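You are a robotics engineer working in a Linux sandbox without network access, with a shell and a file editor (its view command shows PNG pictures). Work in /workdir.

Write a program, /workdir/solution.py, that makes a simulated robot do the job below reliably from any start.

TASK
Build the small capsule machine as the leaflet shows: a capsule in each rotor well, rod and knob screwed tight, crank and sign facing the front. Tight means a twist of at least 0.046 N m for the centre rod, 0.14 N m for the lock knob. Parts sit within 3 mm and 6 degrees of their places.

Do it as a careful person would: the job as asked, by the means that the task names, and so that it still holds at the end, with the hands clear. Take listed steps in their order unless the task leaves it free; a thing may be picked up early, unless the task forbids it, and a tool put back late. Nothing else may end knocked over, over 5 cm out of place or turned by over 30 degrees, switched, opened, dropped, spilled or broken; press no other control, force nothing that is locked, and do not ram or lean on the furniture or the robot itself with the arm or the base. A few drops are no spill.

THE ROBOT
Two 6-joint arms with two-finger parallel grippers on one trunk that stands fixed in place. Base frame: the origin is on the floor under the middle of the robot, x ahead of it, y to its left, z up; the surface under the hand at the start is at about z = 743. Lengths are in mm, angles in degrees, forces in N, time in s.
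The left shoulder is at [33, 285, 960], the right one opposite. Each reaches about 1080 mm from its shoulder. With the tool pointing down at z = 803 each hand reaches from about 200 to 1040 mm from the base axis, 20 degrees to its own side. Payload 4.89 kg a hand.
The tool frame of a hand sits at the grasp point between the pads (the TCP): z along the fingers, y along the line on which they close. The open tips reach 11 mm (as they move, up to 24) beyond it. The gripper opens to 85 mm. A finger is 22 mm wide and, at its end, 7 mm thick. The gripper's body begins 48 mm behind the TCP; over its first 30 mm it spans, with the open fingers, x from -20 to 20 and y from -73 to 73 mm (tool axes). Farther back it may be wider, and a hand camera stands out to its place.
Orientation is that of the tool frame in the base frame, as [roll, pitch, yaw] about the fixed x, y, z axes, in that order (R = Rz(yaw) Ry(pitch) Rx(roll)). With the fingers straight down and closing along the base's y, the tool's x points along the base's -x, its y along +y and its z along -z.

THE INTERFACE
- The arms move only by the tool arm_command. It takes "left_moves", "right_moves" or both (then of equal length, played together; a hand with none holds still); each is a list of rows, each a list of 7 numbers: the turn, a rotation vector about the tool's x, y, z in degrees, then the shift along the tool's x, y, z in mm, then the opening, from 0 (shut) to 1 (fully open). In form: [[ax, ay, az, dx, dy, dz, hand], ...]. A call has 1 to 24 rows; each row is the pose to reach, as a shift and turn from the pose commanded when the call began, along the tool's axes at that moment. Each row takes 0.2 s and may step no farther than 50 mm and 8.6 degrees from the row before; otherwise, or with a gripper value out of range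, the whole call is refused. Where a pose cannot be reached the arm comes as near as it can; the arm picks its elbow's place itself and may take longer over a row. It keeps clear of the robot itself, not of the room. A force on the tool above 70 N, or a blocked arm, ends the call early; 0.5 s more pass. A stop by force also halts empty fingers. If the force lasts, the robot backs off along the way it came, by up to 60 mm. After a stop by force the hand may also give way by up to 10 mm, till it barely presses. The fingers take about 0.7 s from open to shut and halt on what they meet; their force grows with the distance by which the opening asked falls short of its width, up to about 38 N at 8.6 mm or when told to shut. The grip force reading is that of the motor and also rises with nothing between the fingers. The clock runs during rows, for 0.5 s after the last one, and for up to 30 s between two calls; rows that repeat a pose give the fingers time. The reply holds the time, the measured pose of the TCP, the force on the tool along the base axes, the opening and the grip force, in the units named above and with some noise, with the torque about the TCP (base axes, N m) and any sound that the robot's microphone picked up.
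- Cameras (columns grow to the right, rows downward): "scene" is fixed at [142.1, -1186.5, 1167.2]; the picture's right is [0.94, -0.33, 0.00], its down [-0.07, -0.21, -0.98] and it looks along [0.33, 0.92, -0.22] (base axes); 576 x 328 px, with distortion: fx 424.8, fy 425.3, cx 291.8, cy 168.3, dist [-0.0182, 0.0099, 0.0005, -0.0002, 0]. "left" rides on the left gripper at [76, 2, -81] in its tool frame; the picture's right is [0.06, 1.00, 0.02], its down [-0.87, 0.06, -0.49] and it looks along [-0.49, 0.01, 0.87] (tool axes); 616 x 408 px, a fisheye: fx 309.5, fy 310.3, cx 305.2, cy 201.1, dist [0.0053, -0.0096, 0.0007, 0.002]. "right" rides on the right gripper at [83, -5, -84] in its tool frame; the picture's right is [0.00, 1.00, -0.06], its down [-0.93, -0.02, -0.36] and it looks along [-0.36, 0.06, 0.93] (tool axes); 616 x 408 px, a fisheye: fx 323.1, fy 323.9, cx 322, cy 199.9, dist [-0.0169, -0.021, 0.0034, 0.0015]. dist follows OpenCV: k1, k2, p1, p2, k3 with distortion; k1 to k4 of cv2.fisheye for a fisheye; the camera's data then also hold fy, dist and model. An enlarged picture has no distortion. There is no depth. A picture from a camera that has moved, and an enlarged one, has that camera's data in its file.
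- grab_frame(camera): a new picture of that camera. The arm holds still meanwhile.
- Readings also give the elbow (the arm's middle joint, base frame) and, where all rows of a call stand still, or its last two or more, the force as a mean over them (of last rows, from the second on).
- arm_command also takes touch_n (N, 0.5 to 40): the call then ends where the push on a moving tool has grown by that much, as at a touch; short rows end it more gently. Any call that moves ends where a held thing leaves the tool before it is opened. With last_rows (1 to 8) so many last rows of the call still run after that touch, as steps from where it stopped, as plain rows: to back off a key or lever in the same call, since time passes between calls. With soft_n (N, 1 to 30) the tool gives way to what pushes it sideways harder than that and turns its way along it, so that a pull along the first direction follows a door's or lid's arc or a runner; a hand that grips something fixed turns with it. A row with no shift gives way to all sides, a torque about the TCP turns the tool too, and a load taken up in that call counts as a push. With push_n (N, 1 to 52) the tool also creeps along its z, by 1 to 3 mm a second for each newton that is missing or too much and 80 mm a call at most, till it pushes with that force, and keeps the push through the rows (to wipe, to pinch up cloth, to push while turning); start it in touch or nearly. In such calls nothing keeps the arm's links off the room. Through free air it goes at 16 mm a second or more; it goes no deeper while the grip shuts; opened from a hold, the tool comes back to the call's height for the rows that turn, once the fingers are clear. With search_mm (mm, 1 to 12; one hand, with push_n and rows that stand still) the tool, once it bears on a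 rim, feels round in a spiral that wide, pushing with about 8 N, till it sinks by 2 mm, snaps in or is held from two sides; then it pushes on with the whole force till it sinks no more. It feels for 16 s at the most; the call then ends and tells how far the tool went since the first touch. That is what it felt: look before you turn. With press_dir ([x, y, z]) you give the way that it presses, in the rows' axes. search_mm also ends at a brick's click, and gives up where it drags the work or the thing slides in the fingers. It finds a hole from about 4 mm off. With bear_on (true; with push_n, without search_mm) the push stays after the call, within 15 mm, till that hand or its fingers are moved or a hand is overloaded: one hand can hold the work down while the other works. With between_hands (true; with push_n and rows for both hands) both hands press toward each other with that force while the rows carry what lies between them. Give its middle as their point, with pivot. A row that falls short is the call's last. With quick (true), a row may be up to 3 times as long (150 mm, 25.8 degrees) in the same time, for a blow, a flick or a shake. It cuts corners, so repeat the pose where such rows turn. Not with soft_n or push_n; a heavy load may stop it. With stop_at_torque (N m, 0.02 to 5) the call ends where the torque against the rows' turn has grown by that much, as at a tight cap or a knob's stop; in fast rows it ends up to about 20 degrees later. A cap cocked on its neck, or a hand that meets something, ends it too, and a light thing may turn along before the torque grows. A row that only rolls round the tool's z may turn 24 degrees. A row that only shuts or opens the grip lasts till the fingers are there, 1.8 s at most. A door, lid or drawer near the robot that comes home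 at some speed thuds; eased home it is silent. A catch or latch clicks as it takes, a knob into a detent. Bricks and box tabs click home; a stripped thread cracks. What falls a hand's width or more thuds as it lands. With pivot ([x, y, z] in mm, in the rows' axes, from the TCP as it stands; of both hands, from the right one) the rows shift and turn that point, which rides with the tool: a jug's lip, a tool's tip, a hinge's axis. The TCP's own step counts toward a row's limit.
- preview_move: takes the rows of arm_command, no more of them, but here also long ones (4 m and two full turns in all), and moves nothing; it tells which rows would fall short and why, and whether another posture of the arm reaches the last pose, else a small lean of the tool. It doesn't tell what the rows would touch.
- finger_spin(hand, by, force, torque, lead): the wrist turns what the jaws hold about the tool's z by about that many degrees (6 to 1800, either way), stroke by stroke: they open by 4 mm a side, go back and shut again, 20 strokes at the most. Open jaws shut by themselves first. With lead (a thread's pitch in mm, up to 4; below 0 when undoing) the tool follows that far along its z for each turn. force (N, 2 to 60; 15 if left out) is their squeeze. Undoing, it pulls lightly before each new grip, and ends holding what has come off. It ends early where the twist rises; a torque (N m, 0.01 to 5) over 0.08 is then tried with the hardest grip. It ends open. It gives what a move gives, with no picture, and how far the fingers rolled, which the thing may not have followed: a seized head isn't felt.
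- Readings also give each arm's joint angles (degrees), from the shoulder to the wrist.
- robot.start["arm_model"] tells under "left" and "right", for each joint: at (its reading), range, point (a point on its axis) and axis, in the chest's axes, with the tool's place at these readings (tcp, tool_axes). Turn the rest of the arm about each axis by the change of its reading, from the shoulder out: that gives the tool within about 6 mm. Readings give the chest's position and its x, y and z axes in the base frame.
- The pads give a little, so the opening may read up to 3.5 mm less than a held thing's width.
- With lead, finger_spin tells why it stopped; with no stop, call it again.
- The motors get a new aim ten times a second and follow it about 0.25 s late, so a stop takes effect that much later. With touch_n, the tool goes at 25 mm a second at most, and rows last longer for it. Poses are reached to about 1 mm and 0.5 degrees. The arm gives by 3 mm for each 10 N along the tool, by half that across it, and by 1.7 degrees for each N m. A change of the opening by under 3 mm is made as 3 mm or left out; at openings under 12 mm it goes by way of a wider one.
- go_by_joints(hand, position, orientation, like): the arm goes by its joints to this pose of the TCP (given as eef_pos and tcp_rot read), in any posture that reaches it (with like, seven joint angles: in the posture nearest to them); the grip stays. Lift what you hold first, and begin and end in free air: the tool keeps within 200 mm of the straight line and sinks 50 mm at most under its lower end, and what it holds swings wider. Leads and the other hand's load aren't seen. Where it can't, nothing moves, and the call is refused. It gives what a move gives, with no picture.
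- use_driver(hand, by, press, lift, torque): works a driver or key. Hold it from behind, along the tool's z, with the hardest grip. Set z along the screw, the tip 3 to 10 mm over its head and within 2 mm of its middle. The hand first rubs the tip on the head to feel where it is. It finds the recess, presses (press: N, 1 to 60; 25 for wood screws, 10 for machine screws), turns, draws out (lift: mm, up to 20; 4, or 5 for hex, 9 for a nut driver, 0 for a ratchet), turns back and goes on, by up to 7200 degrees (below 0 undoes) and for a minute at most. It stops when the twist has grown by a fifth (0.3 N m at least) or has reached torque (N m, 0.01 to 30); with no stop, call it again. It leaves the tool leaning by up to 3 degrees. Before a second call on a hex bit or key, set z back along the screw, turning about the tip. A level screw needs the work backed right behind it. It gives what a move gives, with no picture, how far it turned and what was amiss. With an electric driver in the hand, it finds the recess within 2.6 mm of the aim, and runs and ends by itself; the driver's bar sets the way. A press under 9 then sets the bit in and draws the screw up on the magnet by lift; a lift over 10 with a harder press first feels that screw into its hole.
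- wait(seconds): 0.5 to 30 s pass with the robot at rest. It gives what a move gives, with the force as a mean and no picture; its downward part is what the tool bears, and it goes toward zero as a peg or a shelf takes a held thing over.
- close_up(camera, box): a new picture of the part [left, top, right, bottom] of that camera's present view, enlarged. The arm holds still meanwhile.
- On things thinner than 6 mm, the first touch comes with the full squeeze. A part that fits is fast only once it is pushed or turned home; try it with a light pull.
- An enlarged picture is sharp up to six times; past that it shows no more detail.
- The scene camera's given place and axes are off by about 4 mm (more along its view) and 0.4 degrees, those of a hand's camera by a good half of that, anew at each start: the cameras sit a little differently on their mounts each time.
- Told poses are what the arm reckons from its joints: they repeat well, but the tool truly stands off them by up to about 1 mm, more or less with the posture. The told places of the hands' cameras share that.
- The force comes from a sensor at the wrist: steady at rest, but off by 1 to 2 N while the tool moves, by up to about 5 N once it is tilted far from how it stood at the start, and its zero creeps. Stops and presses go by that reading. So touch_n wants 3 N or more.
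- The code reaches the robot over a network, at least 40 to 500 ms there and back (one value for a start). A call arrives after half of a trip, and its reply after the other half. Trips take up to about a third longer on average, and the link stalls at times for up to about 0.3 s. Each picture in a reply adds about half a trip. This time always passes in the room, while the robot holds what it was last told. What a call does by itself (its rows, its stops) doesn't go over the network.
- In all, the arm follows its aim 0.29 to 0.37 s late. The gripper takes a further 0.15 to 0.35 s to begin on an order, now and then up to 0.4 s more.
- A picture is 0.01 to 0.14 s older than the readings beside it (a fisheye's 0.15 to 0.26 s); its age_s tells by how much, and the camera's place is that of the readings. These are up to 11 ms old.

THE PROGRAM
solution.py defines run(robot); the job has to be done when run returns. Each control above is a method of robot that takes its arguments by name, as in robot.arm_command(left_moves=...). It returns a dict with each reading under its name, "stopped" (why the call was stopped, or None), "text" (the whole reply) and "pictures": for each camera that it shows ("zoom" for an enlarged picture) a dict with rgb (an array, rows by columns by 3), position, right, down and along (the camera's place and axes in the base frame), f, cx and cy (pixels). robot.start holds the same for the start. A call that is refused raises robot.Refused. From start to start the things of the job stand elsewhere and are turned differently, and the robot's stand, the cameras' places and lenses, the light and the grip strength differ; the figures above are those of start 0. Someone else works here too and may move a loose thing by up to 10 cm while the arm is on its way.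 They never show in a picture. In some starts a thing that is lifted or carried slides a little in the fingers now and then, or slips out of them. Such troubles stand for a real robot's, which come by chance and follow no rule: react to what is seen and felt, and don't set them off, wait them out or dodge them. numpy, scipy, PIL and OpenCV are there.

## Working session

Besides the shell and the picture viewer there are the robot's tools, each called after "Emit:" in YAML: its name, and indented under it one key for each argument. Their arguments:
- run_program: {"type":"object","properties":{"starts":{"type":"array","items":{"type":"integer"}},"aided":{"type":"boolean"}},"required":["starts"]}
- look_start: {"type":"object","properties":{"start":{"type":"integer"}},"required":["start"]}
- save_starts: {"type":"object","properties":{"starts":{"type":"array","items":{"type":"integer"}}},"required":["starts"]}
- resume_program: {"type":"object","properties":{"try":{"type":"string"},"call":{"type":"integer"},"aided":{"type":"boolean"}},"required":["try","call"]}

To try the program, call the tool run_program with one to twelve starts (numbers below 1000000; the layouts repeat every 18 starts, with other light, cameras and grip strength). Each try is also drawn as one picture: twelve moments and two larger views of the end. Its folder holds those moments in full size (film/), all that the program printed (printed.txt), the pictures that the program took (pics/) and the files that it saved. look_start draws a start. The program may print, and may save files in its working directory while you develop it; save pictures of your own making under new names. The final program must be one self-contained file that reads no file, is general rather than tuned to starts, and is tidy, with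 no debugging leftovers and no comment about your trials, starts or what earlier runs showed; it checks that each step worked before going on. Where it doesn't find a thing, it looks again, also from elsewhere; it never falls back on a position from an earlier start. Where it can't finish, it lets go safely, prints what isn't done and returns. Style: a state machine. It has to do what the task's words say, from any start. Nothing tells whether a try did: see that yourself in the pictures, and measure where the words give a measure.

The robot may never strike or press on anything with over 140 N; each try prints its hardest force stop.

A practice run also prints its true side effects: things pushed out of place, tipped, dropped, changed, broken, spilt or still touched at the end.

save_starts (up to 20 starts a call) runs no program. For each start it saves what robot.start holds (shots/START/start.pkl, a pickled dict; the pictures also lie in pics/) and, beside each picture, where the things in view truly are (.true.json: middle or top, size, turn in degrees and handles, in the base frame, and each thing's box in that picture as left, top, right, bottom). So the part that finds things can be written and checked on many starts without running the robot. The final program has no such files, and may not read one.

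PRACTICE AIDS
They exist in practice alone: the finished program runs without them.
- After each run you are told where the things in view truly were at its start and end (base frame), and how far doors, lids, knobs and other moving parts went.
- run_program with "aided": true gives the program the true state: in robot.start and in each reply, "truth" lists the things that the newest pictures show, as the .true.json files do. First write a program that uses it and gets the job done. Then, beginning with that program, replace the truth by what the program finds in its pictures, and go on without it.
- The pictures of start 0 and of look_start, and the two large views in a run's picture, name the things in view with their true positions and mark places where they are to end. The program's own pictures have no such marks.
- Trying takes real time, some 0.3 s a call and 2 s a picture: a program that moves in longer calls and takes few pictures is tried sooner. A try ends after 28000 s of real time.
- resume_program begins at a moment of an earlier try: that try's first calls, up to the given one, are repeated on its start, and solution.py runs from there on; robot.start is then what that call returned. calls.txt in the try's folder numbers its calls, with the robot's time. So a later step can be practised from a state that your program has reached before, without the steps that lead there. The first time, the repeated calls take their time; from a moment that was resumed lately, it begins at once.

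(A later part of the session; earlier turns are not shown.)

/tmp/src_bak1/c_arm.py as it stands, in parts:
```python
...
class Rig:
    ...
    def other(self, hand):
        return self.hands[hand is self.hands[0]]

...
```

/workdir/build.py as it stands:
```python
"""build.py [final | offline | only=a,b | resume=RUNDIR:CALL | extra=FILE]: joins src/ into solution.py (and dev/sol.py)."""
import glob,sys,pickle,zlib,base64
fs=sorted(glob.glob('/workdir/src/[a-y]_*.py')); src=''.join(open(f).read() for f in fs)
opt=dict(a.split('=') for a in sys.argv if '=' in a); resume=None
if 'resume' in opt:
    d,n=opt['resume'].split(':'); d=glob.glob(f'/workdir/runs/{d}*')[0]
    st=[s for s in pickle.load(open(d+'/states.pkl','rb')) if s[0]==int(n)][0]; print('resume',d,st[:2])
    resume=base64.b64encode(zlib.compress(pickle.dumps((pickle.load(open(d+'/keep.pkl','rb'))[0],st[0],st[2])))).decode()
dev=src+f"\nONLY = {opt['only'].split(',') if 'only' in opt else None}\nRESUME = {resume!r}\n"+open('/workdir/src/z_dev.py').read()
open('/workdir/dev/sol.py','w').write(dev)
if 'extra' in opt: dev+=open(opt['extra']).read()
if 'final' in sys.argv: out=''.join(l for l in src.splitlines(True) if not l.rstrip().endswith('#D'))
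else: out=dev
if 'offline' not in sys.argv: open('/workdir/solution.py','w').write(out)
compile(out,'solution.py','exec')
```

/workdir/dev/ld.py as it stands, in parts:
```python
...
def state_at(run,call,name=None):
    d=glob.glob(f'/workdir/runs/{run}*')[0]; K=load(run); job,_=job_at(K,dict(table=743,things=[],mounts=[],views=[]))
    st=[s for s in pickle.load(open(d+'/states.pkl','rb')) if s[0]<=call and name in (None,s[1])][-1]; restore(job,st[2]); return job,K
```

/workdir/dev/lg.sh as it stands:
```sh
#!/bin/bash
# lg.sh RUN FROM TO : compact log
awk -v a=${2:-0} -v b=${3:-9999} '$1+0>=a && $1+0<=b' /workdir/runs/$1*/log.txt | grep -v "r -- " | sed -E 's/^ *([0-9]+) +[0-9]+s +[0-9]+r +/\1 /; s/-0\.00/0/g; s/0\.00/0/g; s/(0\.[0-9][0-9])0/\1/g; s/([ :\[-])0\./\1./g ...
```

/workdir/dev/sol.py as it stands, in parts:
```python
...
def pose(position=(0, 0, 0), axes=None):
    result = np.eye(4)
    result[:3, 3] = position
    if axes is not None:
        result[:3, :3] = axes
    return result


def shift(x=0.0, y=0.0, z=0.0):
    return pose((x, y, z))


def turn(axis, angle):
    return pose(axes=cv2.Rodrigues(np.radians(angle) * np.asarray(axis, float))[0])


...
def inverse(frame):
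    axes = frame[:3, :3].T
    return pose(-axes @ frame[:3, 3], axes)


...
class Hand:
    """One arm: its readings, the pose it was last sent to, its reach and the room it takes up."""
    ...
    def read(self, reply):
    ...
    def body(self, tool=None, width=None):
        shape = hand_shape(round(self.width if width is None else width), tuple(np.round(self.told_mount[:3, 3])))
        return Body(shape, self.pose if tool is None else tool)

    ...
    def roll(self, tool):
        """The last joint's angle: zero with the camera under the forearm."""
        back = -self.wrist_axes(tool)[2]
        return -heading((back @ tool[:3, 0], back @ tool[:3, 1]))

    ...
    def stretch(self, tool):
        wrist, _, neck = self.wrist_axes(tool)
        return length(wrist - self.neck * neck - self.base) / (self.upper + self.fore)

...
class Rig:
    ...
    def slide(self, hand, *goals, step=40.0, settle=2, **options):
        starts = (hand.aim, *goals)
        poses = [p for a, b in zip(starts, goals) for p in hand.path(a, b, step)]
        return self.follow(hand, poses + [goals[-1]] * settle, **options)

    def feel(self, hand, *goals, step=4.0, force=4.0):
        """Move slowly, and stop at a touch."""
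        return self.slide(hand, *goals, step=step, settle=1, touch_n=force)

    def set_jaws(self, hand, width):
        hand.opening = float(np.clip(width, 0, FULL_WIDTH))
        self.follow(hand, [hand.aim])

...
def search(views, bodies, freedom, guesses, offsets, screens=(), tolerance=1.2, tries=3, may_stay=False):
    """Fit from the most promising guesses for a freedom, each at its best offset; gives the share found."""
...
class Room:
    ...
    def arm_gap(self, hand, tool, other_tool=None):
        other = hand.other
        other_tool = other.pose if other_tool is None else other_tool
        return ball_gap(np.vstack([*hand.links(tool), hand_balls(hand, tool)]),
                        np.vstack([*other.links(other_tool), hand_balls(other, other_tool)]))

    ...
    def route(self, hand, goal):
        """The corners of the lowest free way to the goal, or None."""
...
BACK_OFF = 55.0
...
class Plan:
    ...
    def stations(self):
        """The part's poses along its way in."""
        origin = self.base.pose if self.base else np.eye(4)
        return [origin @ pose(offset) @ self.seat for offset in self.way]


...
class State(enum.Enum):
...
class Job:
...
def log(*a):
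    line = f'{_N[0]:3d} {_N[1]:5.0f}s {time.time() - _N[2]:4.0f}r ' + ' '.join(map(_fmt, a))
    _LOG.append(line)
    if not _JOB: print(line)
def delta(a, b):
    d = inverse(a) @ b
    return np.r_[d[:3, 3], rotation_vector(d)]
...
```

Emit:
run_program:
  starts: [108,109,111,112,114,115,117,120]
  aided: true

```text
start 108: the program ran to its end; ended at 546 s after 201 calls; force stops 0; side effects: none; picture: runs/024_start108/film.png
truly, at the start (base frame, mm): machine housing middle [626.0, -64.0, 796.0], turned -172.0 degrees; prize scoop middle [486.0, 14.0, 754.0], turned -174.0 degrees; coin plate middle [577.0, -168.0, 752.0], turned -23.0 degrees; capsule rotor middle [488.0, 135.0, 757.0], turned 47.0 degrees; mini capsule middle [701.0, 225.0, 764.0], turned -170.0 degrees; mini capsule middle [701.0, 190.0, 764.0], turned 7.0 degrees; mini capsule middle [700.0, 155.0, 764.0], turned 157.0 degrees; mini capsule middle [700.0, 119.0, 764.0], turned -67.0 degrees; rotor guard middle [490.0, 325.0, 753.0], turned 116.0 degrees; capsule hopper middle [740.0, -195.0, 783.0], turned -71.0 degrees; hopper cover middle [633.0, -345.0, 754.0], turned 165.0 degrees; header sign middle [431.0, -257.0, 770.0], turned 61.0 degrees; centre rod middle [700.0, 84.0, 791.0], turned -56.0 degrees; lock knob middle [515.0, 243.0, 753.0], turned 104.0 degrees; capsule holder middle [701.0, 160.0, 751.0], turned -91.0 degrees; slotted holder middle [450.0, -223.0, 751.0], turned -119.0 degrees
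truly, at the end (base frame, mm): machine housing middle [626.0, -64.0, 796.0], turned -172.0 degrees; prize scoop middle [486.0, 14.0, 754.0], turned -174.0 degrees; coin plate middle [581.0, 59.0, 754.0], turned 7.0 degrees; capsule rotor middle [479.0, 140.0, 757.0], turned 48.0 degrees; mini capsule middle [701.0, 225.0, 764.0], turned -170.0 degrees; mini capsule middle [701.0, 190.0, 764.0], turned 7.0 degrees; mini capsule middle [700.0, 155.0, 764.0], turned 157.0 degrees; mini capsule middle [700.0, 119.0, 764.0], turned -67.0 degrees; rotor guard middle [490.0, 325.0, 753.0], turned 116.0 degrees; capsule hopper middle [740.0, -195.0, 783.0], turned -71.0 degrees; hopper cover middle [633.0, -345.0, 754.0], turned 165.0 degrees; header sign middle [399.0, -79.0, 745.0], turned 72.0 degrees; centre rod middle [500.0, -80.0, 787.0], turned -69.0 degrees; lock knob middle [515.0, 243.0, 753.0], turned 104.0 degrees; slotted holder middle [450.0, -223.0, 751.0], turned -119.0 degrees

start 109: the program ran to its end; ended at 790 s after 250 calls; force stops 0; side effects: none; picture: runs/024_start109/film.png
truly, at the start (base frame, mm): machine housing middle [560.0, 70.0, 795.0], turned 131.0 degrees; prize scoop middle [467.0, -95.0, 751.0], turned -166.0 degrees; coin plate middle [762.0, -239.0, 748.0], turned 141.0 degrees; capsule rotor middle [415.0, 230.0, 754.0], turned -99.0 degrees; mini capsule middle [647.0, 405.0, 753.0], turned 62.0 degrees; mini capsule middle [578.0, 321.0, 761.0], turned 93.0 degrees; mini capsule middle [579.0, 284.0, 761.0], turned -137.0 degrees; mini capsule middle [579.0, 246.0, 761.0], turned 174.0 degrees; rotor guard middle [706.0, 184.0, 749.0], turned 43.0 degrees; capsule hopper middle [781.0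, 3.0, 781.0], turned -176.0 degrees; hopper cover middle [837.0, -128.0, 750.0], turned 105.0 degrees; header sign middle [597.0, -250.0, 768.0], turned 101.0 degrees; centre rod middle [580.0, 209.0, 789.0], turned 73.0 degrees; lock knob middle [507.0, 458.0, 750.0], turned -77.0 degrees; slotted holder middle [589.0, -209.0, 747.0], turned -79.0 degrees; capsule holder middle [578.0, 290.0, 747.0], turned -89.0 degrees
truly, at the end (base frame, mm): machine housing middle [547.0, 83.0, 795.0], turned 128.0 degrees; prize scoop middle [467.0, -95.0, 751.0], turned -166.0 degrees; coin plate middle [640.0, -41.0, 750.0], turned -15.0 degrees; capsule rotor middle [415.0, 230.0, 754.0], turned -99.0 degrees; mini capsule middle [578.0, 321.0, 761.0], turned 93.0 degrees; mini capsule middle [579.0, 284.0, 761.0], turned -137.0 degrees; mini capsule middle [579.0, 246.0, 761.0], turned 174.0 degrees; rotor guard middle [651.0, 230.0, 749.0], turned 22.0 degrees; capsule hopper middle [760.0, 59.0, 791.0], turned -178.0 degrees; hopper cover middle [845.0, -120.0, 750.0], turned 104.0 degrees; header sign middle [533.0, -38.0, 741.0], turned 96.0 degrees; centre rod middle [602.0, 142.0, 745.0], turned 47.0 degrees; lock knob middle [507.0, 458.0, 750.0], turned -77.0 degrees; capsule holder middle [578.0, 290.0, 747.0], turned -89.0 degrees; slotted holder middle [592.0, -209.0, 747.0], turned -79.0 degrees

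start 111: the program ran to its end; ended at 958 s after 338 calls; force stops 0; side effects: none; picture: runs/024_start111/film.png
truly, at the start (base frame, mm): machine housing middle [606.0, -125.0, 788.0], turned 120.0 degrees; prize scoop middle [352.0, -79.0, 745.0], turned 119.0 degrees; coin plate middle [443.0, -225.0, 742.0], turned 151.0 degrees; capsule rotor middle [434.0, 59.0, 748.0], turned -96.0 degrees; mini capsule middle [616.0, 172.0, 755.0], turned 130.0 degrees; mini capsule middle [607.0, 137.0, 755.0], turned 78.0 degrees; mini capsule middle [597.0, 102.0, 755.0], turned 100.0 degrees; mini capsule middle [587.0, 67.0, 755.0], turned -22.0 degrees; rotor guard middle [480.0, -71.0, 743.0], turned -171.0 degrees; capsule hopper middle [585.0, -308.0, 774.0], turned -140.0 degrees; hopper cover middle [511.0, -488.0, 744.0], turned -36.0 degrees; header sign middle [337.0, -526.0, 761.0], turned 75.0 degrees; centre rod middle [578.0, 31.0, 782.0], turned 104.0 degrees; lock knob middle [508.0, 234.0, 743.0], turned -74.0 degrees; capsule holder middle [598.0, 108.0, 741.0], turned -105.0 degrees; leaflet middle [810.0, 172.0, 871.0], turned -91.0 degrees
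truly, at the end (base frame, mm): machine housing middle [629.0, -112.0, 788.0], turned 120.0 degrees; prize scoop middle [352.0, -79.0, 745.0], turned 119.0 degrees; coin plate middle [473.0, -197.0, 742.0], turned 156.0 degrees; capsule rotor middle [434.0, 59.0, 748.0], turned -96.0 degrees; mini capsule middle [616.0, 172.0, 755.0], turned 130.0 degrees; mini capsule middle [607.0, 137.0, 755.0], turned 78.0 degrees; mini capsule middle [597.0, 102.0, 755.0], turned 100.0 degrees; mini capsule middle [587.0, 67.0, 755.0], turned -22.0 degrees; rotor guard middle [502.0, -42.0, 743.0], turned -163.0 degrees; capsule hopper middle [585.0, -308.0, 774.0], turned -140.0 degrees; hopper cover middle [511.0, -488.0, 744.0], turned -36.0 degrees; header sign middle [373.0, -427.0, 750.0], turned 80.0 degrees; centre rod middle [566.0, -19.0, 747.0], turned -139.0 degrees; lock knob middle [508.0, 234.0, 743.0], turned -74.0 degrees; slotted holder middle [348.0, -487.0, 741.0], turned -105.0 degrees; capsule holder middle [598.0, 108.0, 741.0], turned -105.0 degrees

start 112: the program ran to its end; ended at 594 s after 229 calls; force stops 1, the hardest at 70 N; side effects: none; picture: runs/024_start112/film.png
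truly, at the start (base frame, mm): machine housing middle [701.0, -184.0, 799.0], turned -41.0 degrees; prize scoop middle [569.0, 272.0, 757.0], turned -128.0 degrees; coin plate middle [509.0, -207.0, 755.0], turned 27.0 degrees; capsule rotor middle [499.0, 46.0, 760.0], turned -101.0 degrees; mini capsule middle [675.0, 96.0, 767.0], turned 110.0 degrees; mini capsule middle [678.0, 60.0, 767.0], turned -62.0 degrees; mini capsule middle [681.0, 25.0, 767.0], turned -28.0 degrees; mini capsule middle [684.0, -11.0, 767.0], turned -73.0 degrees; rotor guard middle [624.0, -321.0, 756.0], turned 135.0 degrees; capsule hopper middle [492.0, -91.0, 786.0], turned -87.0 degrees; hopper cover middle [717.0, -435.0, 756.0], turned -48.0 degrees; header sign middle [459.0, -449.0, 773.0], turned 86.0 degrees; centre rod middle [687.0, -46.0, 794.0], turned -86.0 degrees; lock knob middle [580.0, 117.0, 756.0], turned -97.0 degrees; slotted holder middle [462.0, -410.0, 754.0], turned -94.0 degrees; capsule holder middle [680.0, 30.0, 754.0], turned -85.0 degrees
truly, at the end (base frame, mm): machine housing middle [701.0, -184.0, 799.0], turned -41.0 degrees; prize scoop middle [480.0, 200.0, 757.0], turned -94.0 degrees; coin plate middle [595.0, -12.0, 755.0], turned -161.0 degrees; capsule rotor middle [499.0, 46.0, 760.0], turned -101.0 degrees; mini capsule middle [675.0, 96.0, 767.0], turned 110.0 degrees; mini capsule middle [678.0, 60.0, 767.0], turned -62.0 degrees; mini capsule middle [681.0, 25.0, 767.0], turned -28.0 degrees; mini capsule middle [684.0, -11.0, 767.0], turned -73.0 degrees; rotor guard middle [624.0, -321.0, 756.0], turned 135.0 degrees; capsule hopper middle [492.0, -91.0, 786.0], turned -87.0 degrees; hopper cover middle [717.0, -435.0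, 756.0], turned -48.0 degrees; header sign middle [653.0, 283.0, 754.0], turned 102.0 degrees; centre rod middle [631.0, 256.0, 752.0], turned 73.0 degrees; lock knob middle [580.0, 117.0, 756.0], turned -97.0 degrees; slotted holder middle [462.0, -410.0, 754.0], turned -94.0 degrees

start 114: the program ran to its end; ended at 672 s after 257 calls; force stops 0; side effects: none; picture: runs/024_start114/film.png
truly, at the start (base frame, mm): machine housing middle [554.0, -41.0, 790.0], turned 122.0 degrees; prize scoop middle [699.0, 66.0, 748.0], turned 108.0 degrees; coin plate middle [603.0, -169.0, 746.0], turned 160.0 degrees; capsule rotor middle [812.0, -201.0, 751.0], turned -10.0 degrees; mini capsule middle [550.0, 385.0, 758.0], turned 70.0 degrees; mini capsule middle [563.0, 353.0, 758.0], turned -77.0 degrees; mini capsule middle [577.0, 320.0, 758.0], turned 72.0 degrees; mini capsule middle [591.0, 287.0, 758.0], turned -38.0 degrees; rotor guard middle [374.0, 329.0, 746.0], turned 2.0 degrees; capsule hopper middle [397.0, 4.0, 777.0], turned -125.0 degrees; hopper cover middle [492.0, 171.0, 747.0], turned 74.0 degrees; header sign middle [426.0, -280.0, 764.0], turned 109.0 degrees; centre rod middle [604.0, 254.0, 784.0], turned -48.0 degrees; lock knob middle [416.0, -104.0, 747.0], turned -32.0 degrees; capsule holder middle [575.0, 325.0, 744.0], turned -67.0 degrees; slotted holder middle [413.0, -243.0, 744.0], turned -71.0 degrees
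truly, at the end (base frame, mm): machine housing middle [554.0, -41.0, 790.0], turned 122.0 degrees; prize scoop middle [700.0, 40.0, 748.0], turned 23.0 degrees; coin plate middle [640.0, -180.0, 746.0], turned 72.0 degrees; capsule rotor middle [812.0, -201.0, 751.0], turned -10.0 degrees; mini capsule middle [550.0, 385.0, 758.0], turned 70.0 degrees; mini capsule middle [563.0, 353.0, 758.0], turned -77.0 degrees; mini capsule middle [577.0, 320.0, 758.0], turned 72.0 degrees; mini capsule middle [591.0, 287.0, 758.0], turned -38.0 degrees; rotor guard middle [374.0, 329.0, 746.0], turned 2.0 degrees; capsule hopper middle [397.0, 4.0, 777.0], turned -125.0 degrees; hopper cover middle [492.0, 171.0, 747.0], turned 74.0 degrees; header sign middle [501.0, 59.0, 738.0], turned 4.0 degrees; centre rod middle [600.0, 100.0, 781.0], turned -60.0 degrees; lock knob middle [416.0, -104.0, 747.0], turned -32.0 degrees; slotted holder middle [413.0, -243.0, 744.0], turned -71.0 degrees; capsule holder middle [575.0, 325.0, 744.0], turned -67.0 degrees

start 115: the program ran to its end; ended at 607 s after 233 calls; force stops 0; side effects: none; picture: runs/024_start115/film.png
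truly, at the start (base frame, mm): machine housing middle [579.0, -63.0, 790.0], turned -10.0 degrees; prize scoop middle [506.0, 289.0, 749.0], turned 109.0 degrees; coin plate middle [421.0, -366.0, 747.0], turned 98.0 degrees; capsule rotor middle [476.0, 64.0, 752.0], turned -134.0 degrees; mini capsule middle [686.0, 196.0, 759.0], turned -67.0 degrees; mini capsule middle [691.0, 161.0, 759.0], turned -9.0 degrees; mini capsule middle [695.0, 126.0, 759.0], turned 134.0 degrees; mini capsule middle [700.0, 91.0, 759.0], turned -124.0 degrees; rotor guard middle [408.0, -100.0, 747.0], turned 26.0 degrees; capsule hopper middle [743.0, -164.0, 777.0], turned -90.0 degrees; hopper cover middle [623.0, -438.0, 748.0], turned -45.0 degrees; header sign middle [476.0, -266.0, 765.0], turned 97.0 degrees; centre rod middle [704.0, 56.0, 785.0], turned -13.0 degrees; lock knob middle [632.0, 244.0, 748.0], turned -105.0 degrees; slotted holder middle [471.0, -227.0, 745.0], turned -83.0 degrees; capsule holder middle [695.0, 131.0, 745.0], turned -83.0 degrees
truly, at the end (base frame, mm): machine housing middle [579.0, -63.0, 790.0], turned -10.0 degrees; prize scoop middle [506.0, 289.0, 749.0], turned 109.0 degrees; coin plate middle [601.0, 80.0, 748.0], turned 26.0 degrees; capsule rotor middle [476.0, 64.0, 752.0], turned -134.0 degrees; mini capsule middle [686.0, 198.0, 759.0], turned -67.0 degrees; mini capsule middle [690.0, 163.0, 759.0], turned -9.0 degrees; mini capsule middle [695.0, 128.0, 759.0], turned 134.0 degrees; mini capsule middle [700.0, 93.0, 759.0], turned -124.0 degrees; rotor guard middle [408.0, -100.0, 747.0], turned 26.0 degrees; capsule hopper middle [760.0, -101.0, 787.0], turned 61.0 degrees; hopper cover middle [623.0, -438.0, 748.0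], turned -45.0 degrees; header sign middle [540.0, 180.0, 739.0], turned 92.0 degrees; centre rod middle [460.0, -40.0, 782.0], turned -16.0 degrees; lock knob middle [632.0, 244.0, 748.0], turned -105.0 degrees; slotted holder middle [470.0, -223.0, 745.0], turned -86.0 degrees

start 117: the program ran to its end; ended at 783 s after 289 calls; force stops 0; side effects: none; picture: runs/024_start117/film.png
truly, at the start (base frame, mm): machine housing middle [709.0, -110.0, 788.0], turned -165.0 degrees; prize scoop middle [882.0, 34.0, 746.0], turned -107.0 degrees; coin plate middle [559.0, -190.0, 743.0], turned 131.0 degrees; capsule rotor middle [645.0, 95.0, 749.0], turned -42.0 degrees; mini capsule middle [803.0, 214.0, 755.0], turned -71.0 degrees; mini capsule middle [799.0, 178.0, 755.0], turned -179.0 degrees; mini capsule middle [795.0, 143.0, 755.0], turned -81.0 degrees; mini capsule middle [791.0, 107.0, 755.0], turned -136.0 degrees; rotor guard middle [648.0, -271.0, 744.0], turned -17.0 degrees; capsule hopper middle [885.0, -162.0, 775.0], turned 89.0 degrees; hopper cover middle [827.0, -488.0, 745.0], turned 48.0 degrees; header sign middle [587.0, -438.0, 762.0], turned 79.0 degrees; centre rod middle [786.0, 72.0, 783.0], turned -94.0 degrees; lock knob middle [713.0, 283.0, 744.0], turned -53.0 degrees; slotted holder middle [595.0, -399.0, 742.0], turned -101.0 degrees; capsule holder middle [796.0, 148.0, 742.0], turned -97.0 degrees
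truly, at the end (base frame, mm): machine housing middle [710.0, -110.0, 788.0], turned -165.0 degrees; prize scoop middle [584.0, -25.0, 767.0], turned 164.0 degrees; coin plate middle [577.0, -22.0, 745.0], turned -23.0 degrees; capsule rotor middle [645.0, 95.0, 749.0], turned -42.0 degrees; mini capsule middle [803.0, 214.0, 755.0], turned -71.0 degrees; mini capsule middle [799.0, 178.0, 755.0], turned -179.0 degrees; mini capsule middle [795.0, 143.0, 755.0], turned -81.0 degrees; mini capsule middle [791.0, 107.0, 755.0], turned -136.0 degrees; rotor guard middle [644.0, -271.0, 744.0], turned -18.0 degrees; capsule hopper middle [885.0, -162.0, 775.0], turned 89.0 degrees; hopper cover middle [827.0, -488.0, 745.0], turned 48.0 degrees; header sign middle [679.0, -270.0, 738.0], turned 90.0 degrees; centre rod middle [520.0, -121.0, 779.0], turned -102.0 degrees; lock knob middle [713.0, 283.0, 744.0], turned -53.0 degrees; slotted holder middle [595.0, -399.0, 742.0], turned -101.0 degrees

start 120: the program ran to its end; ended at 713 s after 250 calls; force stops 0; side effects: wr ball0 on the floor; wr sign was dropped, not set down; picture: runs/024_start120/film.png
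truly, at the start (base frame, mm): machine housing middle [577.0, 23.0, 791.0], turned -93.0 degrees; prize scoop middle [446.0, -13.0, 747.0], turned 106.0 degrees; coin plate middle [509.0, -456.0, 745.0], turned 41.0 degrees; capsule rotor middle [380.0, 149.0, 750.0], turned -14.0 degrees; mini capsule middle [477.0, 266.0, 749.0], turned 112.0 degrees; mini capsule middle [550.0, 262.0, 758.0], turned -159.0 degrees; mini capsule middle [542.0, 226.0, 758.0], turned 175.0 degrees; mini capsule middle [534.0, 189.0, 758.0], turned -65.0 degrees; rotor guard middle [414.0, 344.0, 746.0], turned -129.0 degrees; capsule hopper middle [609.0, -139.0, 777.0], turned -148.0 degrees; hopper cover middle [809.0, -288.0, 747.0], turned 84.0 degrees; header sign middle [507.0, -259.0, 764.0], turned 131.0 degrees; centre rod middle [526.0, 153.0, 786.0], turned 69.0 degrees; lock knob middle [362.0, 382.0, 746.0], turned 147.0 degrees; leaflet middle [726.0, 401.0, 875.0], turned -68.0 degrees; capsule holder middle [543.0, 231.0, 744.0], turned -103.0 degrees
truly, at the end (base frame, mm): machine housing middle [577.0, 23.0, 791.0], turned -93.0 degrees; prize scoop middle [446.0, -13.0, 747.0], turned 106.0 degrees; coin plate middle [740.0, -41.0, 745.0], turned 33.0 degrees; capsule rotor middle [381.0, 120.0, 750.0], turned -15.0 degrees; mini capsule middle [550.0, 262.0, 758.0], turned -159.0 degrees; mini capsule middle [542.0, 226.0, 758.0], turned 175.0 degrees; mini capsule middle [534.0, 189.0, 758.0], turned -64.0 degrees; rotor guard middle [414.0, 344.0, 746.0], turned -129.0 degrees; capsule hopper middle [609.0, -139.0, 777.0], turned -148.0 degrees; hopper cover middle [809.0, -288.0, 747.0], turned 84.0 degrees; header sign middle [519.0, -269.0, 777.0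], turned 127.0 degrees; centre rod middle [480.0, -99.0, 742.0], turned 11.0 degrees; lock knob middle [362.0, 382.0, 746.0], turned 147.0 degrees; slotted holder middle [480.0, -228.0, 744.0], turned -49.0 degrees; capsule holder middle [543.0, 231.0, 744.0], turned -103.0 degrees; leaflet middle [726.0, 401.0, 875.0], turned -68.0 degrees
```

```bash
cd /workdir && cat > dev/dr.py <<'EOF'
import sys,glob,re
for d in sorted(glob.glob(f'/workdir/runs/{sys.argv[1]}*')):
    print('==',d[-3:]); name=None; out=[]
    for l in open(d+'/log.txt'):
        w=l.split(); t=' '.join(w[3:])
        if t.startswith('DROP'): name=w[4]; out.append(f'{w[0]} DROP {name} h{float(w[7][:-1]):.0f}')
        elif t.startswith('RESULT'): print(' ',t[7:],'|',' | '.join(out)); out=[]; name=None
        elif name and t.startswith('find '+name+' ('): out.append(w[0]+' '+re.sub(r'0(\.\d\d)0',r'\1',t.split('(',1)[1])[:23])
        elif name and t.startswith('truth'):
            v=list(map(float,re.findall(r'-?[\d.]+',t)))
            out.append(f'T z{v[2]:.0f} t{v[3]:.0f} '+(f'err{((v[0]-v[5])**2+(v[1]-v[6])**2)**.5:.0f}' if len(v)>5 else 'unseen') if len(v)>=5 else 'T?')
        elif t.startswith(('TROUBLE','shove','Trace')): out.append(w[0]+' '+t.replace('TROUBLE the ','')[:22])
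        elif name and t.startswith('hover'): out.append('hov%.2f'%max(map(float,re.search(r'\((.*?)\)',t)[1].split()))+'/'+re.search(r'\) (\S+)',t)[1][1:4])
        elif '70 N' in t or 'above' in t: out.append(w[0]+' FORCE')
    if out: print('  ...',' | '.join(out))
EOF
python3 dev/dr.py 024
```

```text
== 108
  plate ok | 49 DROP plate h143 | 65 (.37 -90 0) (.28 53 0)  | T z10 t90 err1 | hov0.61/.61
  rotor ok | 88 DROP rotor h151 | 104 (.56 0 1) (.17 0 0) (.1 | T z13 t0 err1 | hov0.67/.97
  rod ok | 126 DROP rod h182 | 142 (.23 0 0) (.15 90 79) ( | T z43 t0 err1 | hov0.44/.70
  sign ok | 167 DROP sign h155 | 183 (.40 -90 1) (.13 -90 11 | T z9 t87 err1 | hov0.62/.38
== 109
  plate ok | 47 DROP plate h151 | 63 (.39 -90 1) (.34 53 1)  | T z11 t90 err0 | hov0.58/.66
  rod FAILED | 85 DROP rod h189 | 101 (.17 90 -1) (.16 90 0)  | T z6 t90 unseen | 117 (.20 90 0) (.09 90 0) ( | T z6 t90 err2 | 117 shove right [608.79 2. | 137 (.11 90 84) (.11 90 0)  | T z6 t90 unseen | 153 (.23 90 0) (.17 90 0) ( | T z6 t90 err1
  hopper ok | 162 DROP hopper h227 | 178 (.33 90 0) (.24 0 15) ( | T z52 t90 err1 | 194 (.30 90 0) (.16 0 1) (. | T z52 t90 err1 | hov0.45/.44
  sign ok | 218 DROP sign h89 | 234 (.30 0 3) (.16 90 -1) ( | T z35 t14 err3 | hov0.35/.37
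== 111
  plate ok | 48 DROP plate h148 | 64 (.43 53 1) (.26 53 0) ( | T z16 t137 err2 | 64 shove left [535.83 -16 | 85 (.37 134 2) (.21 90 0)  | T z16 t137 err1 | hov0.43/.71
  rod FAILED | 107 DROP rod h188 | 123 (.26 90 0) (.20 90 83)  | T z16 t104 err6 | hov0.30/.32 | 129 rod is not where it wa | 147 (.14 90 13) (.14 90 0)  | T z16 t104 unseen | 163 (.17 90 0) (.08 90 13)  | T z16 t104 err471 | 163 TROUBLE no hand can br | 179 (.15 90 83) (.14 90 0)  | T z16 t104 unseen
  guard ok | 188 DROP guard h142 | 204 (.52 0 2) (.20 129 0) ( | T z12 t0 err1 | 220 (.52 0 2) (.19 129 0) ( | T z12 t0 err2 | hov0.61/.84
  sign FAILED | 244 DROP sign h99 | 260 (.39 -90 16) (.38 0 5)  | T z19 t90 err115 | 276 (.33 -90 16) (.28 0 5)  | T z19 t90 err112 | hov0.21/.51 | hov0.12/.53 | 286 sign is not where it w | 302 (.39 -90 17) (.33 0 5)  | T z19 t90 err1 | hov0.73/.79 | 316 right hand did not arr | 336 (.38 -90 16) (.33 0 5)  | T z19 t90 err0
== 112
  plate ok | 47 DROP plate h144 | 63 (.43 53 1) (.29 53 0) ( | T z9 t53 err1 | hov0.47/.73
  scoop ok | 86 DROP scoop h132 | 102 (.56 0 1) (.32 0 0) (.3 | T z11 t0 err1 | hov0.65/.93
  rod ok | 124 DROP rod h184 | 140 (.34 90 1) (.18 90 79)  | T z6 t90 err12 | hov0.35/.74
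  sign ok | 167 DROP sign h139 | 183 (.81 90 1) (.26 90 0) ( | T z2 t90 err1 | hov0.85/.79 | 193 FORCE | 194 FORCE | 195 FORCE | 195 fingers missed the sig | 196 FORCE | 198 FORCE | 200 FORCE | 202 FORCE | 204 FORCE | 206 FORCE | 208 FORCE | 210 FORCE | 211 (.79 90 1) (.18 -90 11) | T z2 t90 err1 | 212 FORCE | 213 FORCE | 215 FORCE | hov0.85/.77 | 217 FORCE | 218 FORCE | 219 FORCE | 220 FORCE | 221 FORCE | 222 FORCE | 223 FORCE | 224 FORCE | 225 FORCE | 226 FORCE | 227 FORCE
  ... 228 FORCE | 229 FORCE
== 114
  plate ok | 49 DROP plate h144 | 65 (.62 53 1) (.34 90 0) ( | T z9 t53 err2 | hov0.45/.84
  scoop ok | 88 DROP scoop h149 | 104 (.43 0 0) (.25 0 0) (.2 | T z148 t0 err54 | hov0.48/.49
  rod ok | 126 DROP rod h183 | 142 (.24 0 0) (.15 90 0) (. | T z44 t0 err1 | hov0.46/.71
  sign ok | 166 DROP sign h119 | 182 (.80 90 1) (.17 -90 0)  | T z1 t90 err3 | hov0.87/.55 | 194 fingers missed the sig | 210 (.82 90 1) (.17 -90 -1) | T z1 t90 err4 | hov0.85/.66 | 222 fingers missed the sig | 239 (.82 90 1) (.20 0 4) (. | T z1 t90 err2 | hov0.86/.73
== 115
  plate ok | 81 DROP plate h144 | 97 (.53 90 0) (.45 53 0) ( | T z11 t90 err1 | hov0.45/.79
  rod ok | 120 DROP rod h183 | 136 (.27 0 0) (.15 90 80) ( | T z45 t0 err1 | hov0.45/.74
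  hopper ok | 159 DROP hopper h218 | 175 (.39 90 1) (.20 90 0) ( | T z50 t90 err1 | hov0.48/.76
  sign ok | 199 DROP sign h126 | 215 (.82 90 0) (.29 0 4) (. | T z2 t90 err1 | hov0.86/.60
== 117
  plate ok | 49 DROP plate h145 | 65 (.51 53 0) (.21 90 0) ( | T z9 t53 err1 | hov0.46/.90
  scoop ok | 89 DROP scoop h149 | 105 (.48 0 1) (.29 0 -1) (. | T z12 t0 err1 | hov0.13/.25 | 110 scoop is not where it  | 126 (.29 0 0) (.28 0 0) (.1 | T z12 t0 err12 | hov0.52/.65
  rod ok | 149 DROP rod h185 | 165 (.24 0 0) (.12 90 0) (. | T z45 t0 err1 | 181 (.24 0 0) (.14 90 0) (. | T z45 t0 err1 | hov0.47/.66
  sign FAILED | 206 DROP sign h160 | 222 (.26 -90 0) (.19 -90 0) | T z4 t96 err284 | hov0.39/.51 | 234 fingers missed the sig | 250 (.40 -90 -1) (.18 -90 1 | T z4 t96 err276 | hov0.27/.26 | 255 sign is not where it w | 271 (.22 -90 0) (.19 -90 12 | T z4 t96 unseen | 287 (.29 -90 -1) (.17 -90 0 | T z4 t96 err277
== 120
  plate ok | 48 DROP plate h97 | 64 (.51 53 0) (.51 53 0) ( | T z10 t53 err1 | hov0.45/.79
  rotor ok | 87 DROP rotor h159 | 103 (.56 0 0) (.23 0 0) (.1 | T z15 t0 err1 | hov0.67/.96
  rod ok | 125 DROP rod h190 | 141 (.24 90 82) (.14 0 0) ( | T z7 t90 err273 | 157 (.29 90 0) (.11 90 0) ( | T z7 t90 err2 | hov0.49/.80
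  sign FAILED | 184 DROP sign h237 | 200 (.15 0 4) (.11 0 4) (.0 | T z42 t54 unseen | 216 (.15 0 3) (.12 90 0) (. | T z42 t54 unseen | 232 (.15 0 4) (.11 90 -1) ( | T z42 t54 unseen | 248 (.17 0 4) (.11 0 4) (.1 | T z42 t54 unseen
```

```bash
cd /workdir && dev/lg.sh 024_start112 183 196 420 | grep -v -E "find|things|truth|housing"; echo; dev/lg.sh 024_start112 217 224 200 | grep -E "grip|stopped" | cut -c1-150; echo; dev/lg.sh 024_start114 182 257 160 | grep -E "grip|stopped|plan|hover" | cut -c1-130; echo; dev/lg.sh 024_start111 302 317 260 | grep -v -E "find|things|truth|housing"
```

```text
188 hover (0.846 .515 .851 .52 .355 .239 .354 .226) .792 [1.11 -.12 .16 0 -.11 0]
191 > arm_command (stopped in row 13 (right hand): touch)
193 > arm_command (stops so far: 1, the hardest at 70 N stopped in row 1 (right hand): the force on the tool passed its limit at 70 N (the readings are from after the stop); the commanded pose is now the measured one)
193 grip 16.0 56.3 [-1.24 -.76 -6.77] [-.10 -1.00 4.40]
194 > arm_command (stops so far: 1, the hardest at 70 N)
195 > arm_command (stops so far: 1, the hardest at 70 N)
195 TROUBLE the fingers missed the sign
196 > arm_command (stops so far: 1, the hardest at 70 N)

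219 > arm_command (stops so far: 1, the hardest at 70 N stopped in row 12 (right hand): touch)
221 grip 56.1 56.3 [.17 -.45 -.65] [-.20 -.10 .50]

187 hover (0.867 .495 .863 .504 .363 .239 .361 .243) .556 [.27 -.96 1.38 0 -.12 0]
190 > arm_command (stopped in row 13 (left hand): touch)
192 > arm_command (stopped in row 1 (left hand): the held thing left the tool; the commanded pose is now the measured one)
192 grip 2.5 56.2 [.14 -1.08 -6.36] [.60 -.90 6.70]
215 hover (0.848 .429 .85 .485 .356 .231 .355 .231) .66 [.16 -1.32 2.46 0 -.27 0]
218 > arm_command (stopped in row 13 (left hand): touch)
220 grip 00 56.2 [-.22 -.92 -6.08] [-1.60 2.00 15.30]
244 hover (0.854 .465 .858 .464 .358 .217 .357 .22) .736 [-.28 -.91 1.19 0 -.02 0]
247 > arm_command (stopped in row 12 (left hand): touch)
249 grip 56.0 56.2 [.17 .53 -.06] [-1.20 0 1.60]

307 hover (0.734 .415 .671 .366 .427 .295 .495 .327) .792 [1.21 -.13 .96 0 .16 0]
310 > arm_command (stopped in row 10 (right hand): touch)
312 grip 57.7 58.1 [-.02 .70 .03] [-1.20 .20 -.80]
315 > arm_command (right hand out of reach, approached as far as the arm can: row 4 (row 4: the arm would meet the robot's body; short by 6.0 mm and .0 degrees))
316 TROUBLE the right hand did not arrive: out of reach
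```

```bash
cd /workdir && cat > dev/x_grip.py <<'EOF'
def grip(self):
    rig, plan, part, hand = self.rig, self.plan, self.part, self.plan.hand
    hold, tool = plan.hold, plan.tool(part.pose)
    rig.slide(hand, tool @ shift(z=-BACK_OFF + 5), settle=0); rig.feel(hand, tool, step=5)
    rig.feel(hand, shift(z=part.bottom - 3 - hand.body().bottom) @ hand.aim, step=0.7, force=3)
    log('touch', hand.body().bottom - part.bottom, hand.force)
    tool = shift(z=min(2.0, hand.body().bottom - part.bottom)) @ tool; w = plan.width
    for rep in range(2):
        for name, seq in (('gentle', (w + 4, w - 3, w - 9)), ('mid', (w - 5, w - 9)), ('hard', (w - 25,))):
            for dz in (1.0, 0.3, -0.4, -1.2):
                rig.slide(hand, shift(z=dz) @ tool, step=3); out = []
                for width in seq: rig.set_jaws(hand, width); out.append(round(hand.width - w, 1))
                log('EXP', name, dz, out, round((hand.pose - tool)[2, 3], 1), hand.force[2])
                rig.set_jaws(hand, plan.opening); rig.slide(hand, shift(z=5) @ tool)
    rig.slide(hand, shift(z=50) @ tool)
    return State.END
Job.grip = grip
EOF
python3 build.py extra=dev/x_grip.py resume=024_start114:187
```

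```text
resume /workdir/runs/024_start114 (187, 'GRIP')
```

Emit:
resume_program:
  try: "024_start114"
  call: 187
  aided: true

```text
start 114: the program ran to its end; ended at 683 s after 126 calls; force stops 0; side effects: none; picture: runs/025_start114/film.png
truly, at the start (base frame, mm): machine housing middle [554.0, -41.0, 790.0], turned 122.0 degrees; prize scoop middle [699.0, 66.0, 748.0], turned 108.0 degrees; coin plate middle [603.0, -169.0, 746.0], turned 160.0 degrees; capsule rotor middle [812.0, -201.0, 751.0], turned -10.0 degrees; mini capsule middle [550.0, 385.0, 758.0], turned 70.0 degrees; mini capsule middle [563.0, 353.0, 758.0], turned -77.0 degrees; mini capsule middle [577.0, 320.0, 758.0], turned 72.0 degrees; mini capsule middle [591.0, 287.0, 758.0], turned -38.0 degrees; rotor guard middle [374.0, 329.0, 746.0], turned 2.0 degrees; capsule hopper middle [397.0, 4.0, 777.0], turned -125.0 degrees; hopper cover middle [492.0, 171.0, 747.0], turned 74.0 degrees; header sign middle [426.0, -280.0, 764.0], turned 109.0 degrees; centre rod middle [604.0, 254.0, 784.0], turned -48.0 degrees; lock knob middle [416.0, -104.0, 747.0], turned -32.0 degrees; capsule holder middle [575.0, 325.0, 744.0], turned -67.0 degrees; slotted holder middle [413.0, -243.0, 744.0], turned -71.0 degrees
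truly, at the end (base frame, mm): machine housing middle [554.0, -41.0, 790.0], turned 122.0 degrees; prize scoop middle [700.0, 40.0, 748.0], turned 23.0 degrees; coin plate middle [640.0, -180.0, 746.0], turned 72.0 degrees; capsule rotor middle [812.0, -201.0, 751.0], turned -10.0 degrees; mini capsule middle [550.0, 385.0, 758.0], turned 70.0 degrees; mini capsule middle [563.0, 353.0, 758.0], turned -77.0 degrees; mini capsule middle [577.0, 320.0, 758.0], turned 72.0 degrees; mini capsule middle [591.0, 287.0, 758.0], turned -38.0 degrees; rotor guard middle [374.0, 329.0, 746.0], turned 2.0 degrees; capsule hopper middle [397.0, 4.0, 777.0], turned -125.0 degrees; hopper cover middle [492.0, 171.0, 747.0], turned 74.0 degrees; header sign middle [496.0, -209.0, 738.0], turned 120.0 degrees; centre rod middle [600.0, 100.0, 781.0], turned -60.0 degrees; lock knob middle [416.0, -104.0, 747.0], turned -32.0 degrees; slotted holder middle [413.0, -243.0, 744.0], turned -71.0 degrees; capsule holder middle [575.0, 325.0, 744.0], turned -67.0 degrees
The machine is built.
```

```bash
cd /workdir && grep -E "EXP|r touch" runs/025*/log.txt | cut -c18-
```

```text
touch -0.110 [0.40 0.30 3.60]
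EXP gentle 1.000 (3.8 -2.6 -8.1) 3.5 6.9
EXP gentle 0.300 (4.6 -2.2 -8.5) 3.5 8.1
EXP gentle -0.400 (3.8 -0.200 -0.200) 0.600 4.0
EXP gentle -1.200 (4.2 -0.200 -0.200) -0.200 4.2
EXP mid 1.000 (-7.7 -12.1) 4.2 8.5
EXP mid 0.300 (-4.1 -9.1) 3.8 8.4
EXP mid -0.400 (-0.200 -0.200) -0.000 1.900
EXP mid -1.200 (0.200 0.200) -0.200 4.6
EXP hard 1.000 (-25.0) 5.6 10.9
EXP hard 0.300 (-28.3) 5.9 14.6
EXP hard -0.400 (0.200) -0.400 1.900
EXP hard -1.200 (0.200) -0.500 4.5
EXP gentle 1.000 (3.8 -3.0 -9.1) 3.6 8.1
EXP gentle 0.300 (3.8 -2.6 -8.5) 3.7 3.5
EXP gentle -0.400 (4.6 -2.6 -12.1) 4.0 11.6
EXP gentle -1.200 (4.2 -1.900 -9.8) 3.7 10.7
EXP mid 1.000 (-4.5 -10.2) 4.1 8.2
EXP mid 0.300 (-4.5 -8.1) 3.4 6.5
EXP mid -0.400 (-5.8 -10.2) 3.7 4.4
EXP mid -1.200 (-4.1 -9.5) 3.6 12.9
EXP hard 1.000 (-24.7) 5.7 10.6
EXP hard 0.300 (-34.5) 6.6 4.7
EXP hard -0.400 (-24.7) 5.8 12.5
EXP hard -1.200 (0.200) -0.200 4.2
```

```bash
cd /workdir && python3 - <<'EOF'
s=open('dev/x_grip.py').read()
i=s.index("    for rep in range(2):"); j=s.index("    rig.slide(hand, shift(z=50)")
s=s[:i]+'''    rig.slide(hand, shift(z=5) @ tool); rig.slide(hand, shift(z=6) @ tool); Hand.arrive = lambda self, goal: None
    for tilt in (0, 1, -1, 2, -2):
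        out = []
        for dz in (0.5, -0.5, -1.5, -2.5, -3.5):
            rig.slide(hand, shift(z=dz) @ tool @ turn(X, tilt), step=3); rig.set_jaws(hand, w - 12)
            out.append(f'{dz}:{"OK" if hand.width > w - 2 else "--"} z{(hand.pose - tool)[2, 3]:.1f} F{hand.force[2]:.0f} a{delta(tool, hand.pose)[3]:.1f};')
            rig.set_jaws(hand, plan.opening)
        log('EXP', tilt, *out)
'''+s[j:]
open('dev/x_grip.py','w').write(s)
EOF
python3 build.py extra=dev/x_grip.py resume=024_start114:187
```

```text
resume /workdir/runs/024_start114 (187, 'GRIP')
```

Emit:
resume_program:
  try: "024_start114"
  call: 187
  aided: true

```text
start 114: the program ran to its end; ended at 619 s after 83 calls; force stops 0; side effects: none; picture: runs/026_start114/film.png
truly, at the start (base frame, mm): machine housing middle [554.0, -41.0, 790.0], turned 122.0 degrees; prize scoop middle [699.0, 66.0, 748.0], turned 108.0 degrees; coin plate middle [603.0, -169.0, 746.0], turned 160.0 degrees; capsule rotor middle [812.0, -201.0, 751.0], turned -10.0 degrees; mini capsule middle [550.0, 385.0, 758.0], turned 70.0 degrees; mini capsule middle [563.0, 353.0, 758.0], turned -77.0 degrees; mini capsule middle [577.0, 320.0, 758.0], turned 72.0 degrees; mini capsule middle [591.0, 287.0, 758.0], turned -38.0 degrees; rotor guard middle [374.0, 329.0, 746.0], turned 2.0 degrees; capsule hopper middle [397.0, 4.0, 777.0], turned -125.0 degrees; hopper cover middle [492.0, 171.0, 747.0], turned 74.0 degrees; header sign middle [426.0, -280.0, 764.0], turned 109.0 degrees; centre rod middle [604.0, 254.0, 784.0], turned -48.0 degrees; lock knob middle [416.0, -104.0, 747.0], turned -32.0 degrees; capsule holder middle [575.0, 325.0, 744.0], turned -67.0 degrees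; slotted holder middle [413.0, -243.0, 744.0], turned -71.0 degrees
truly, at the end (base frame, mm): machine housing middle [554.0, -41.0, 790.0], turned 122.0 degrees; prize scoop middle [700.0, 40.0, 748.0], turned 23.0 degrees; coin plate middle [640.0, -180.0, 746.0], turned 72.0 degrees; capsule rotor middle [812.0, -201.0, 751.0], turned -10.0 degrees; mini capsule middle [550.0, 385.0, 758.0], turned 70.0 degrees; mini capsule middle [563.0, 353.0, 758.0], turned -77.0 degrees; mini capsule middle [577.0, 320.0, 758.0], turned 72.0 degrees; mini capsule middle [591.0, 287.0, 758.0], turned -38.0 degrees; rotor guard middle [374.0, 329.0, 746.0], turned 2.0 degrees; capsule hopper middle [397.0, 4.0, 777.0], turned -125.0 degrees; hopper cover middle [492.0, 171.0, 747.0], turned 74.0 degrees; header sign middle [505.0, -211.0, 738.0], turned 141.0 degrees; centre rod middle [600.0, 100.0, 781.0], turned -60.0 degrees; lock knob middle [416.0, -104.0, 747.0], turned -32.0 degrees; slotted holder middle [413.0, -243.0, 744.0], turned -71.0 degrees; capsule holder middle [575.0, 325.0, 744.0], turned -67.0 degrees
The machine is built.
```

```bash
cd /workdir && grep -E "EXP|r touch" runs/026*/log.txt | cut -c18-
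```

```text
touch 0.190 [0.30 0.60 3.40]
EXP 0 0.5:-- z3.8 F8 a-0.0; -0.5:-- z3.7 F10 a0.1; -1.5:OK z-0.5 F4 a0.0; -2.5:OK z-0.3 F6 a0.0; -3.5:OK z-0.5 F9 a0.0;
EXP 1 0.5:-- z4.0 F8 a0.7; -0.5:OK z-0.1 F3 a0.8; -1.5:OK z-0.1 F7 a0.7; -2.5:OK z-0.1 F7 a0.7; -3.5:OK z-0.3 F9 a0.6;
EXP -1 0.5:-- z3.9 F8 a-1.1; -0.5:-- z3.5 F2 a-1.4; -1.5:-- z4.0 F11 a-0.9; -2.5:-- z3.3 F12 a-1.0; -3.5:-- z3.2 F14 a-1.1;
EXP 2 0.5:-- z4.1 F10 a1.9; -0.5:-- z2.4 F8 a2.5; -1.5:-- z2.7 F8 a2.6; -2.5:-- z2.7 F4 a2.6; -3.5:-- z1.8 F2 a1.1;
EXP -2 0.5:-- z1.9 F3 a-1.7; -0.5:-- z1.8 F4 a-1.4; -1.5:-- z1.9 F6 a-1.4; -2.5:-- z1.9 F6 a-1.4; -3.5:-- z1.7 F8 a-1.2;
```

```bash
cd /workdir && grep -h "meet the robot" runs/0[12]*/log.txt | wc -l; grep -l "meet the robot" runs/0[12]*/log.txt | tr '\n' ' '; dev/lg.sh 024_start111 312 320 250 | cut -c1-250; cd dev; python3 - <<'EOF'
from ld import *
job,K=state_at('024_start111',316,'RECOVER'); h=job.plan.hand
g=job.plan.stations()[0]@inverse(h.hold)
print(h.pose,g[:3,3],h.aim[:3,3],h.base,h.stretch(g),h.roll(g),h.other.pose[:3,3],job.room.arm_gap(h,g))
job,K=state_at('024_start111',314,'CARRY'); h=job.plan.hand
print(h.pose[:3,3],h.roll(h.pose),[(w[:3,3],round(h.stretch(w),2)) for w in job.room.route(h,g)])
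EOF
```

```text
1
runs/024_start111/log.txt 312 grip 57.7 58.1 [-.02 .70 .03] [-1.20 .20 -.80]
315 > arm_command (right hand out of reach, approached as far as the arm can: row 4 (row 4: the arm would meet the robot's body; short by 6.0 mm and .0 degrees))
316 TROUBLE the right hand did not arrive: out of reach
318 > arm_command (stopped in row 11 (right hand): touch)
[[  -0.91    0.42    0.    455.  ]
 [   0.42    0.91    0.   -179.6 ]
 [  -0.      0.     -1.    782.9 ]
 [   0.      0.      0.      1.  ]] [410.45 198.17 786.54] [ 455.  -179.6  782.9] [  59.77 -419.72  960.  ] 0.7545077586021738 59.47904509305444 [ 380.1  252.2 1060.9] -42.13546856896933
[ 383.4 -427.3  802.8] -15.475375585462217 [(array([ 294.04, -425.12,  818.08]), np.float64(0.23)), (array([366.03, 119.9 , 818.08]), np.float64(0.65)), (array([410.45, 198.17, 786.54]), np.float64(0.75))]
```

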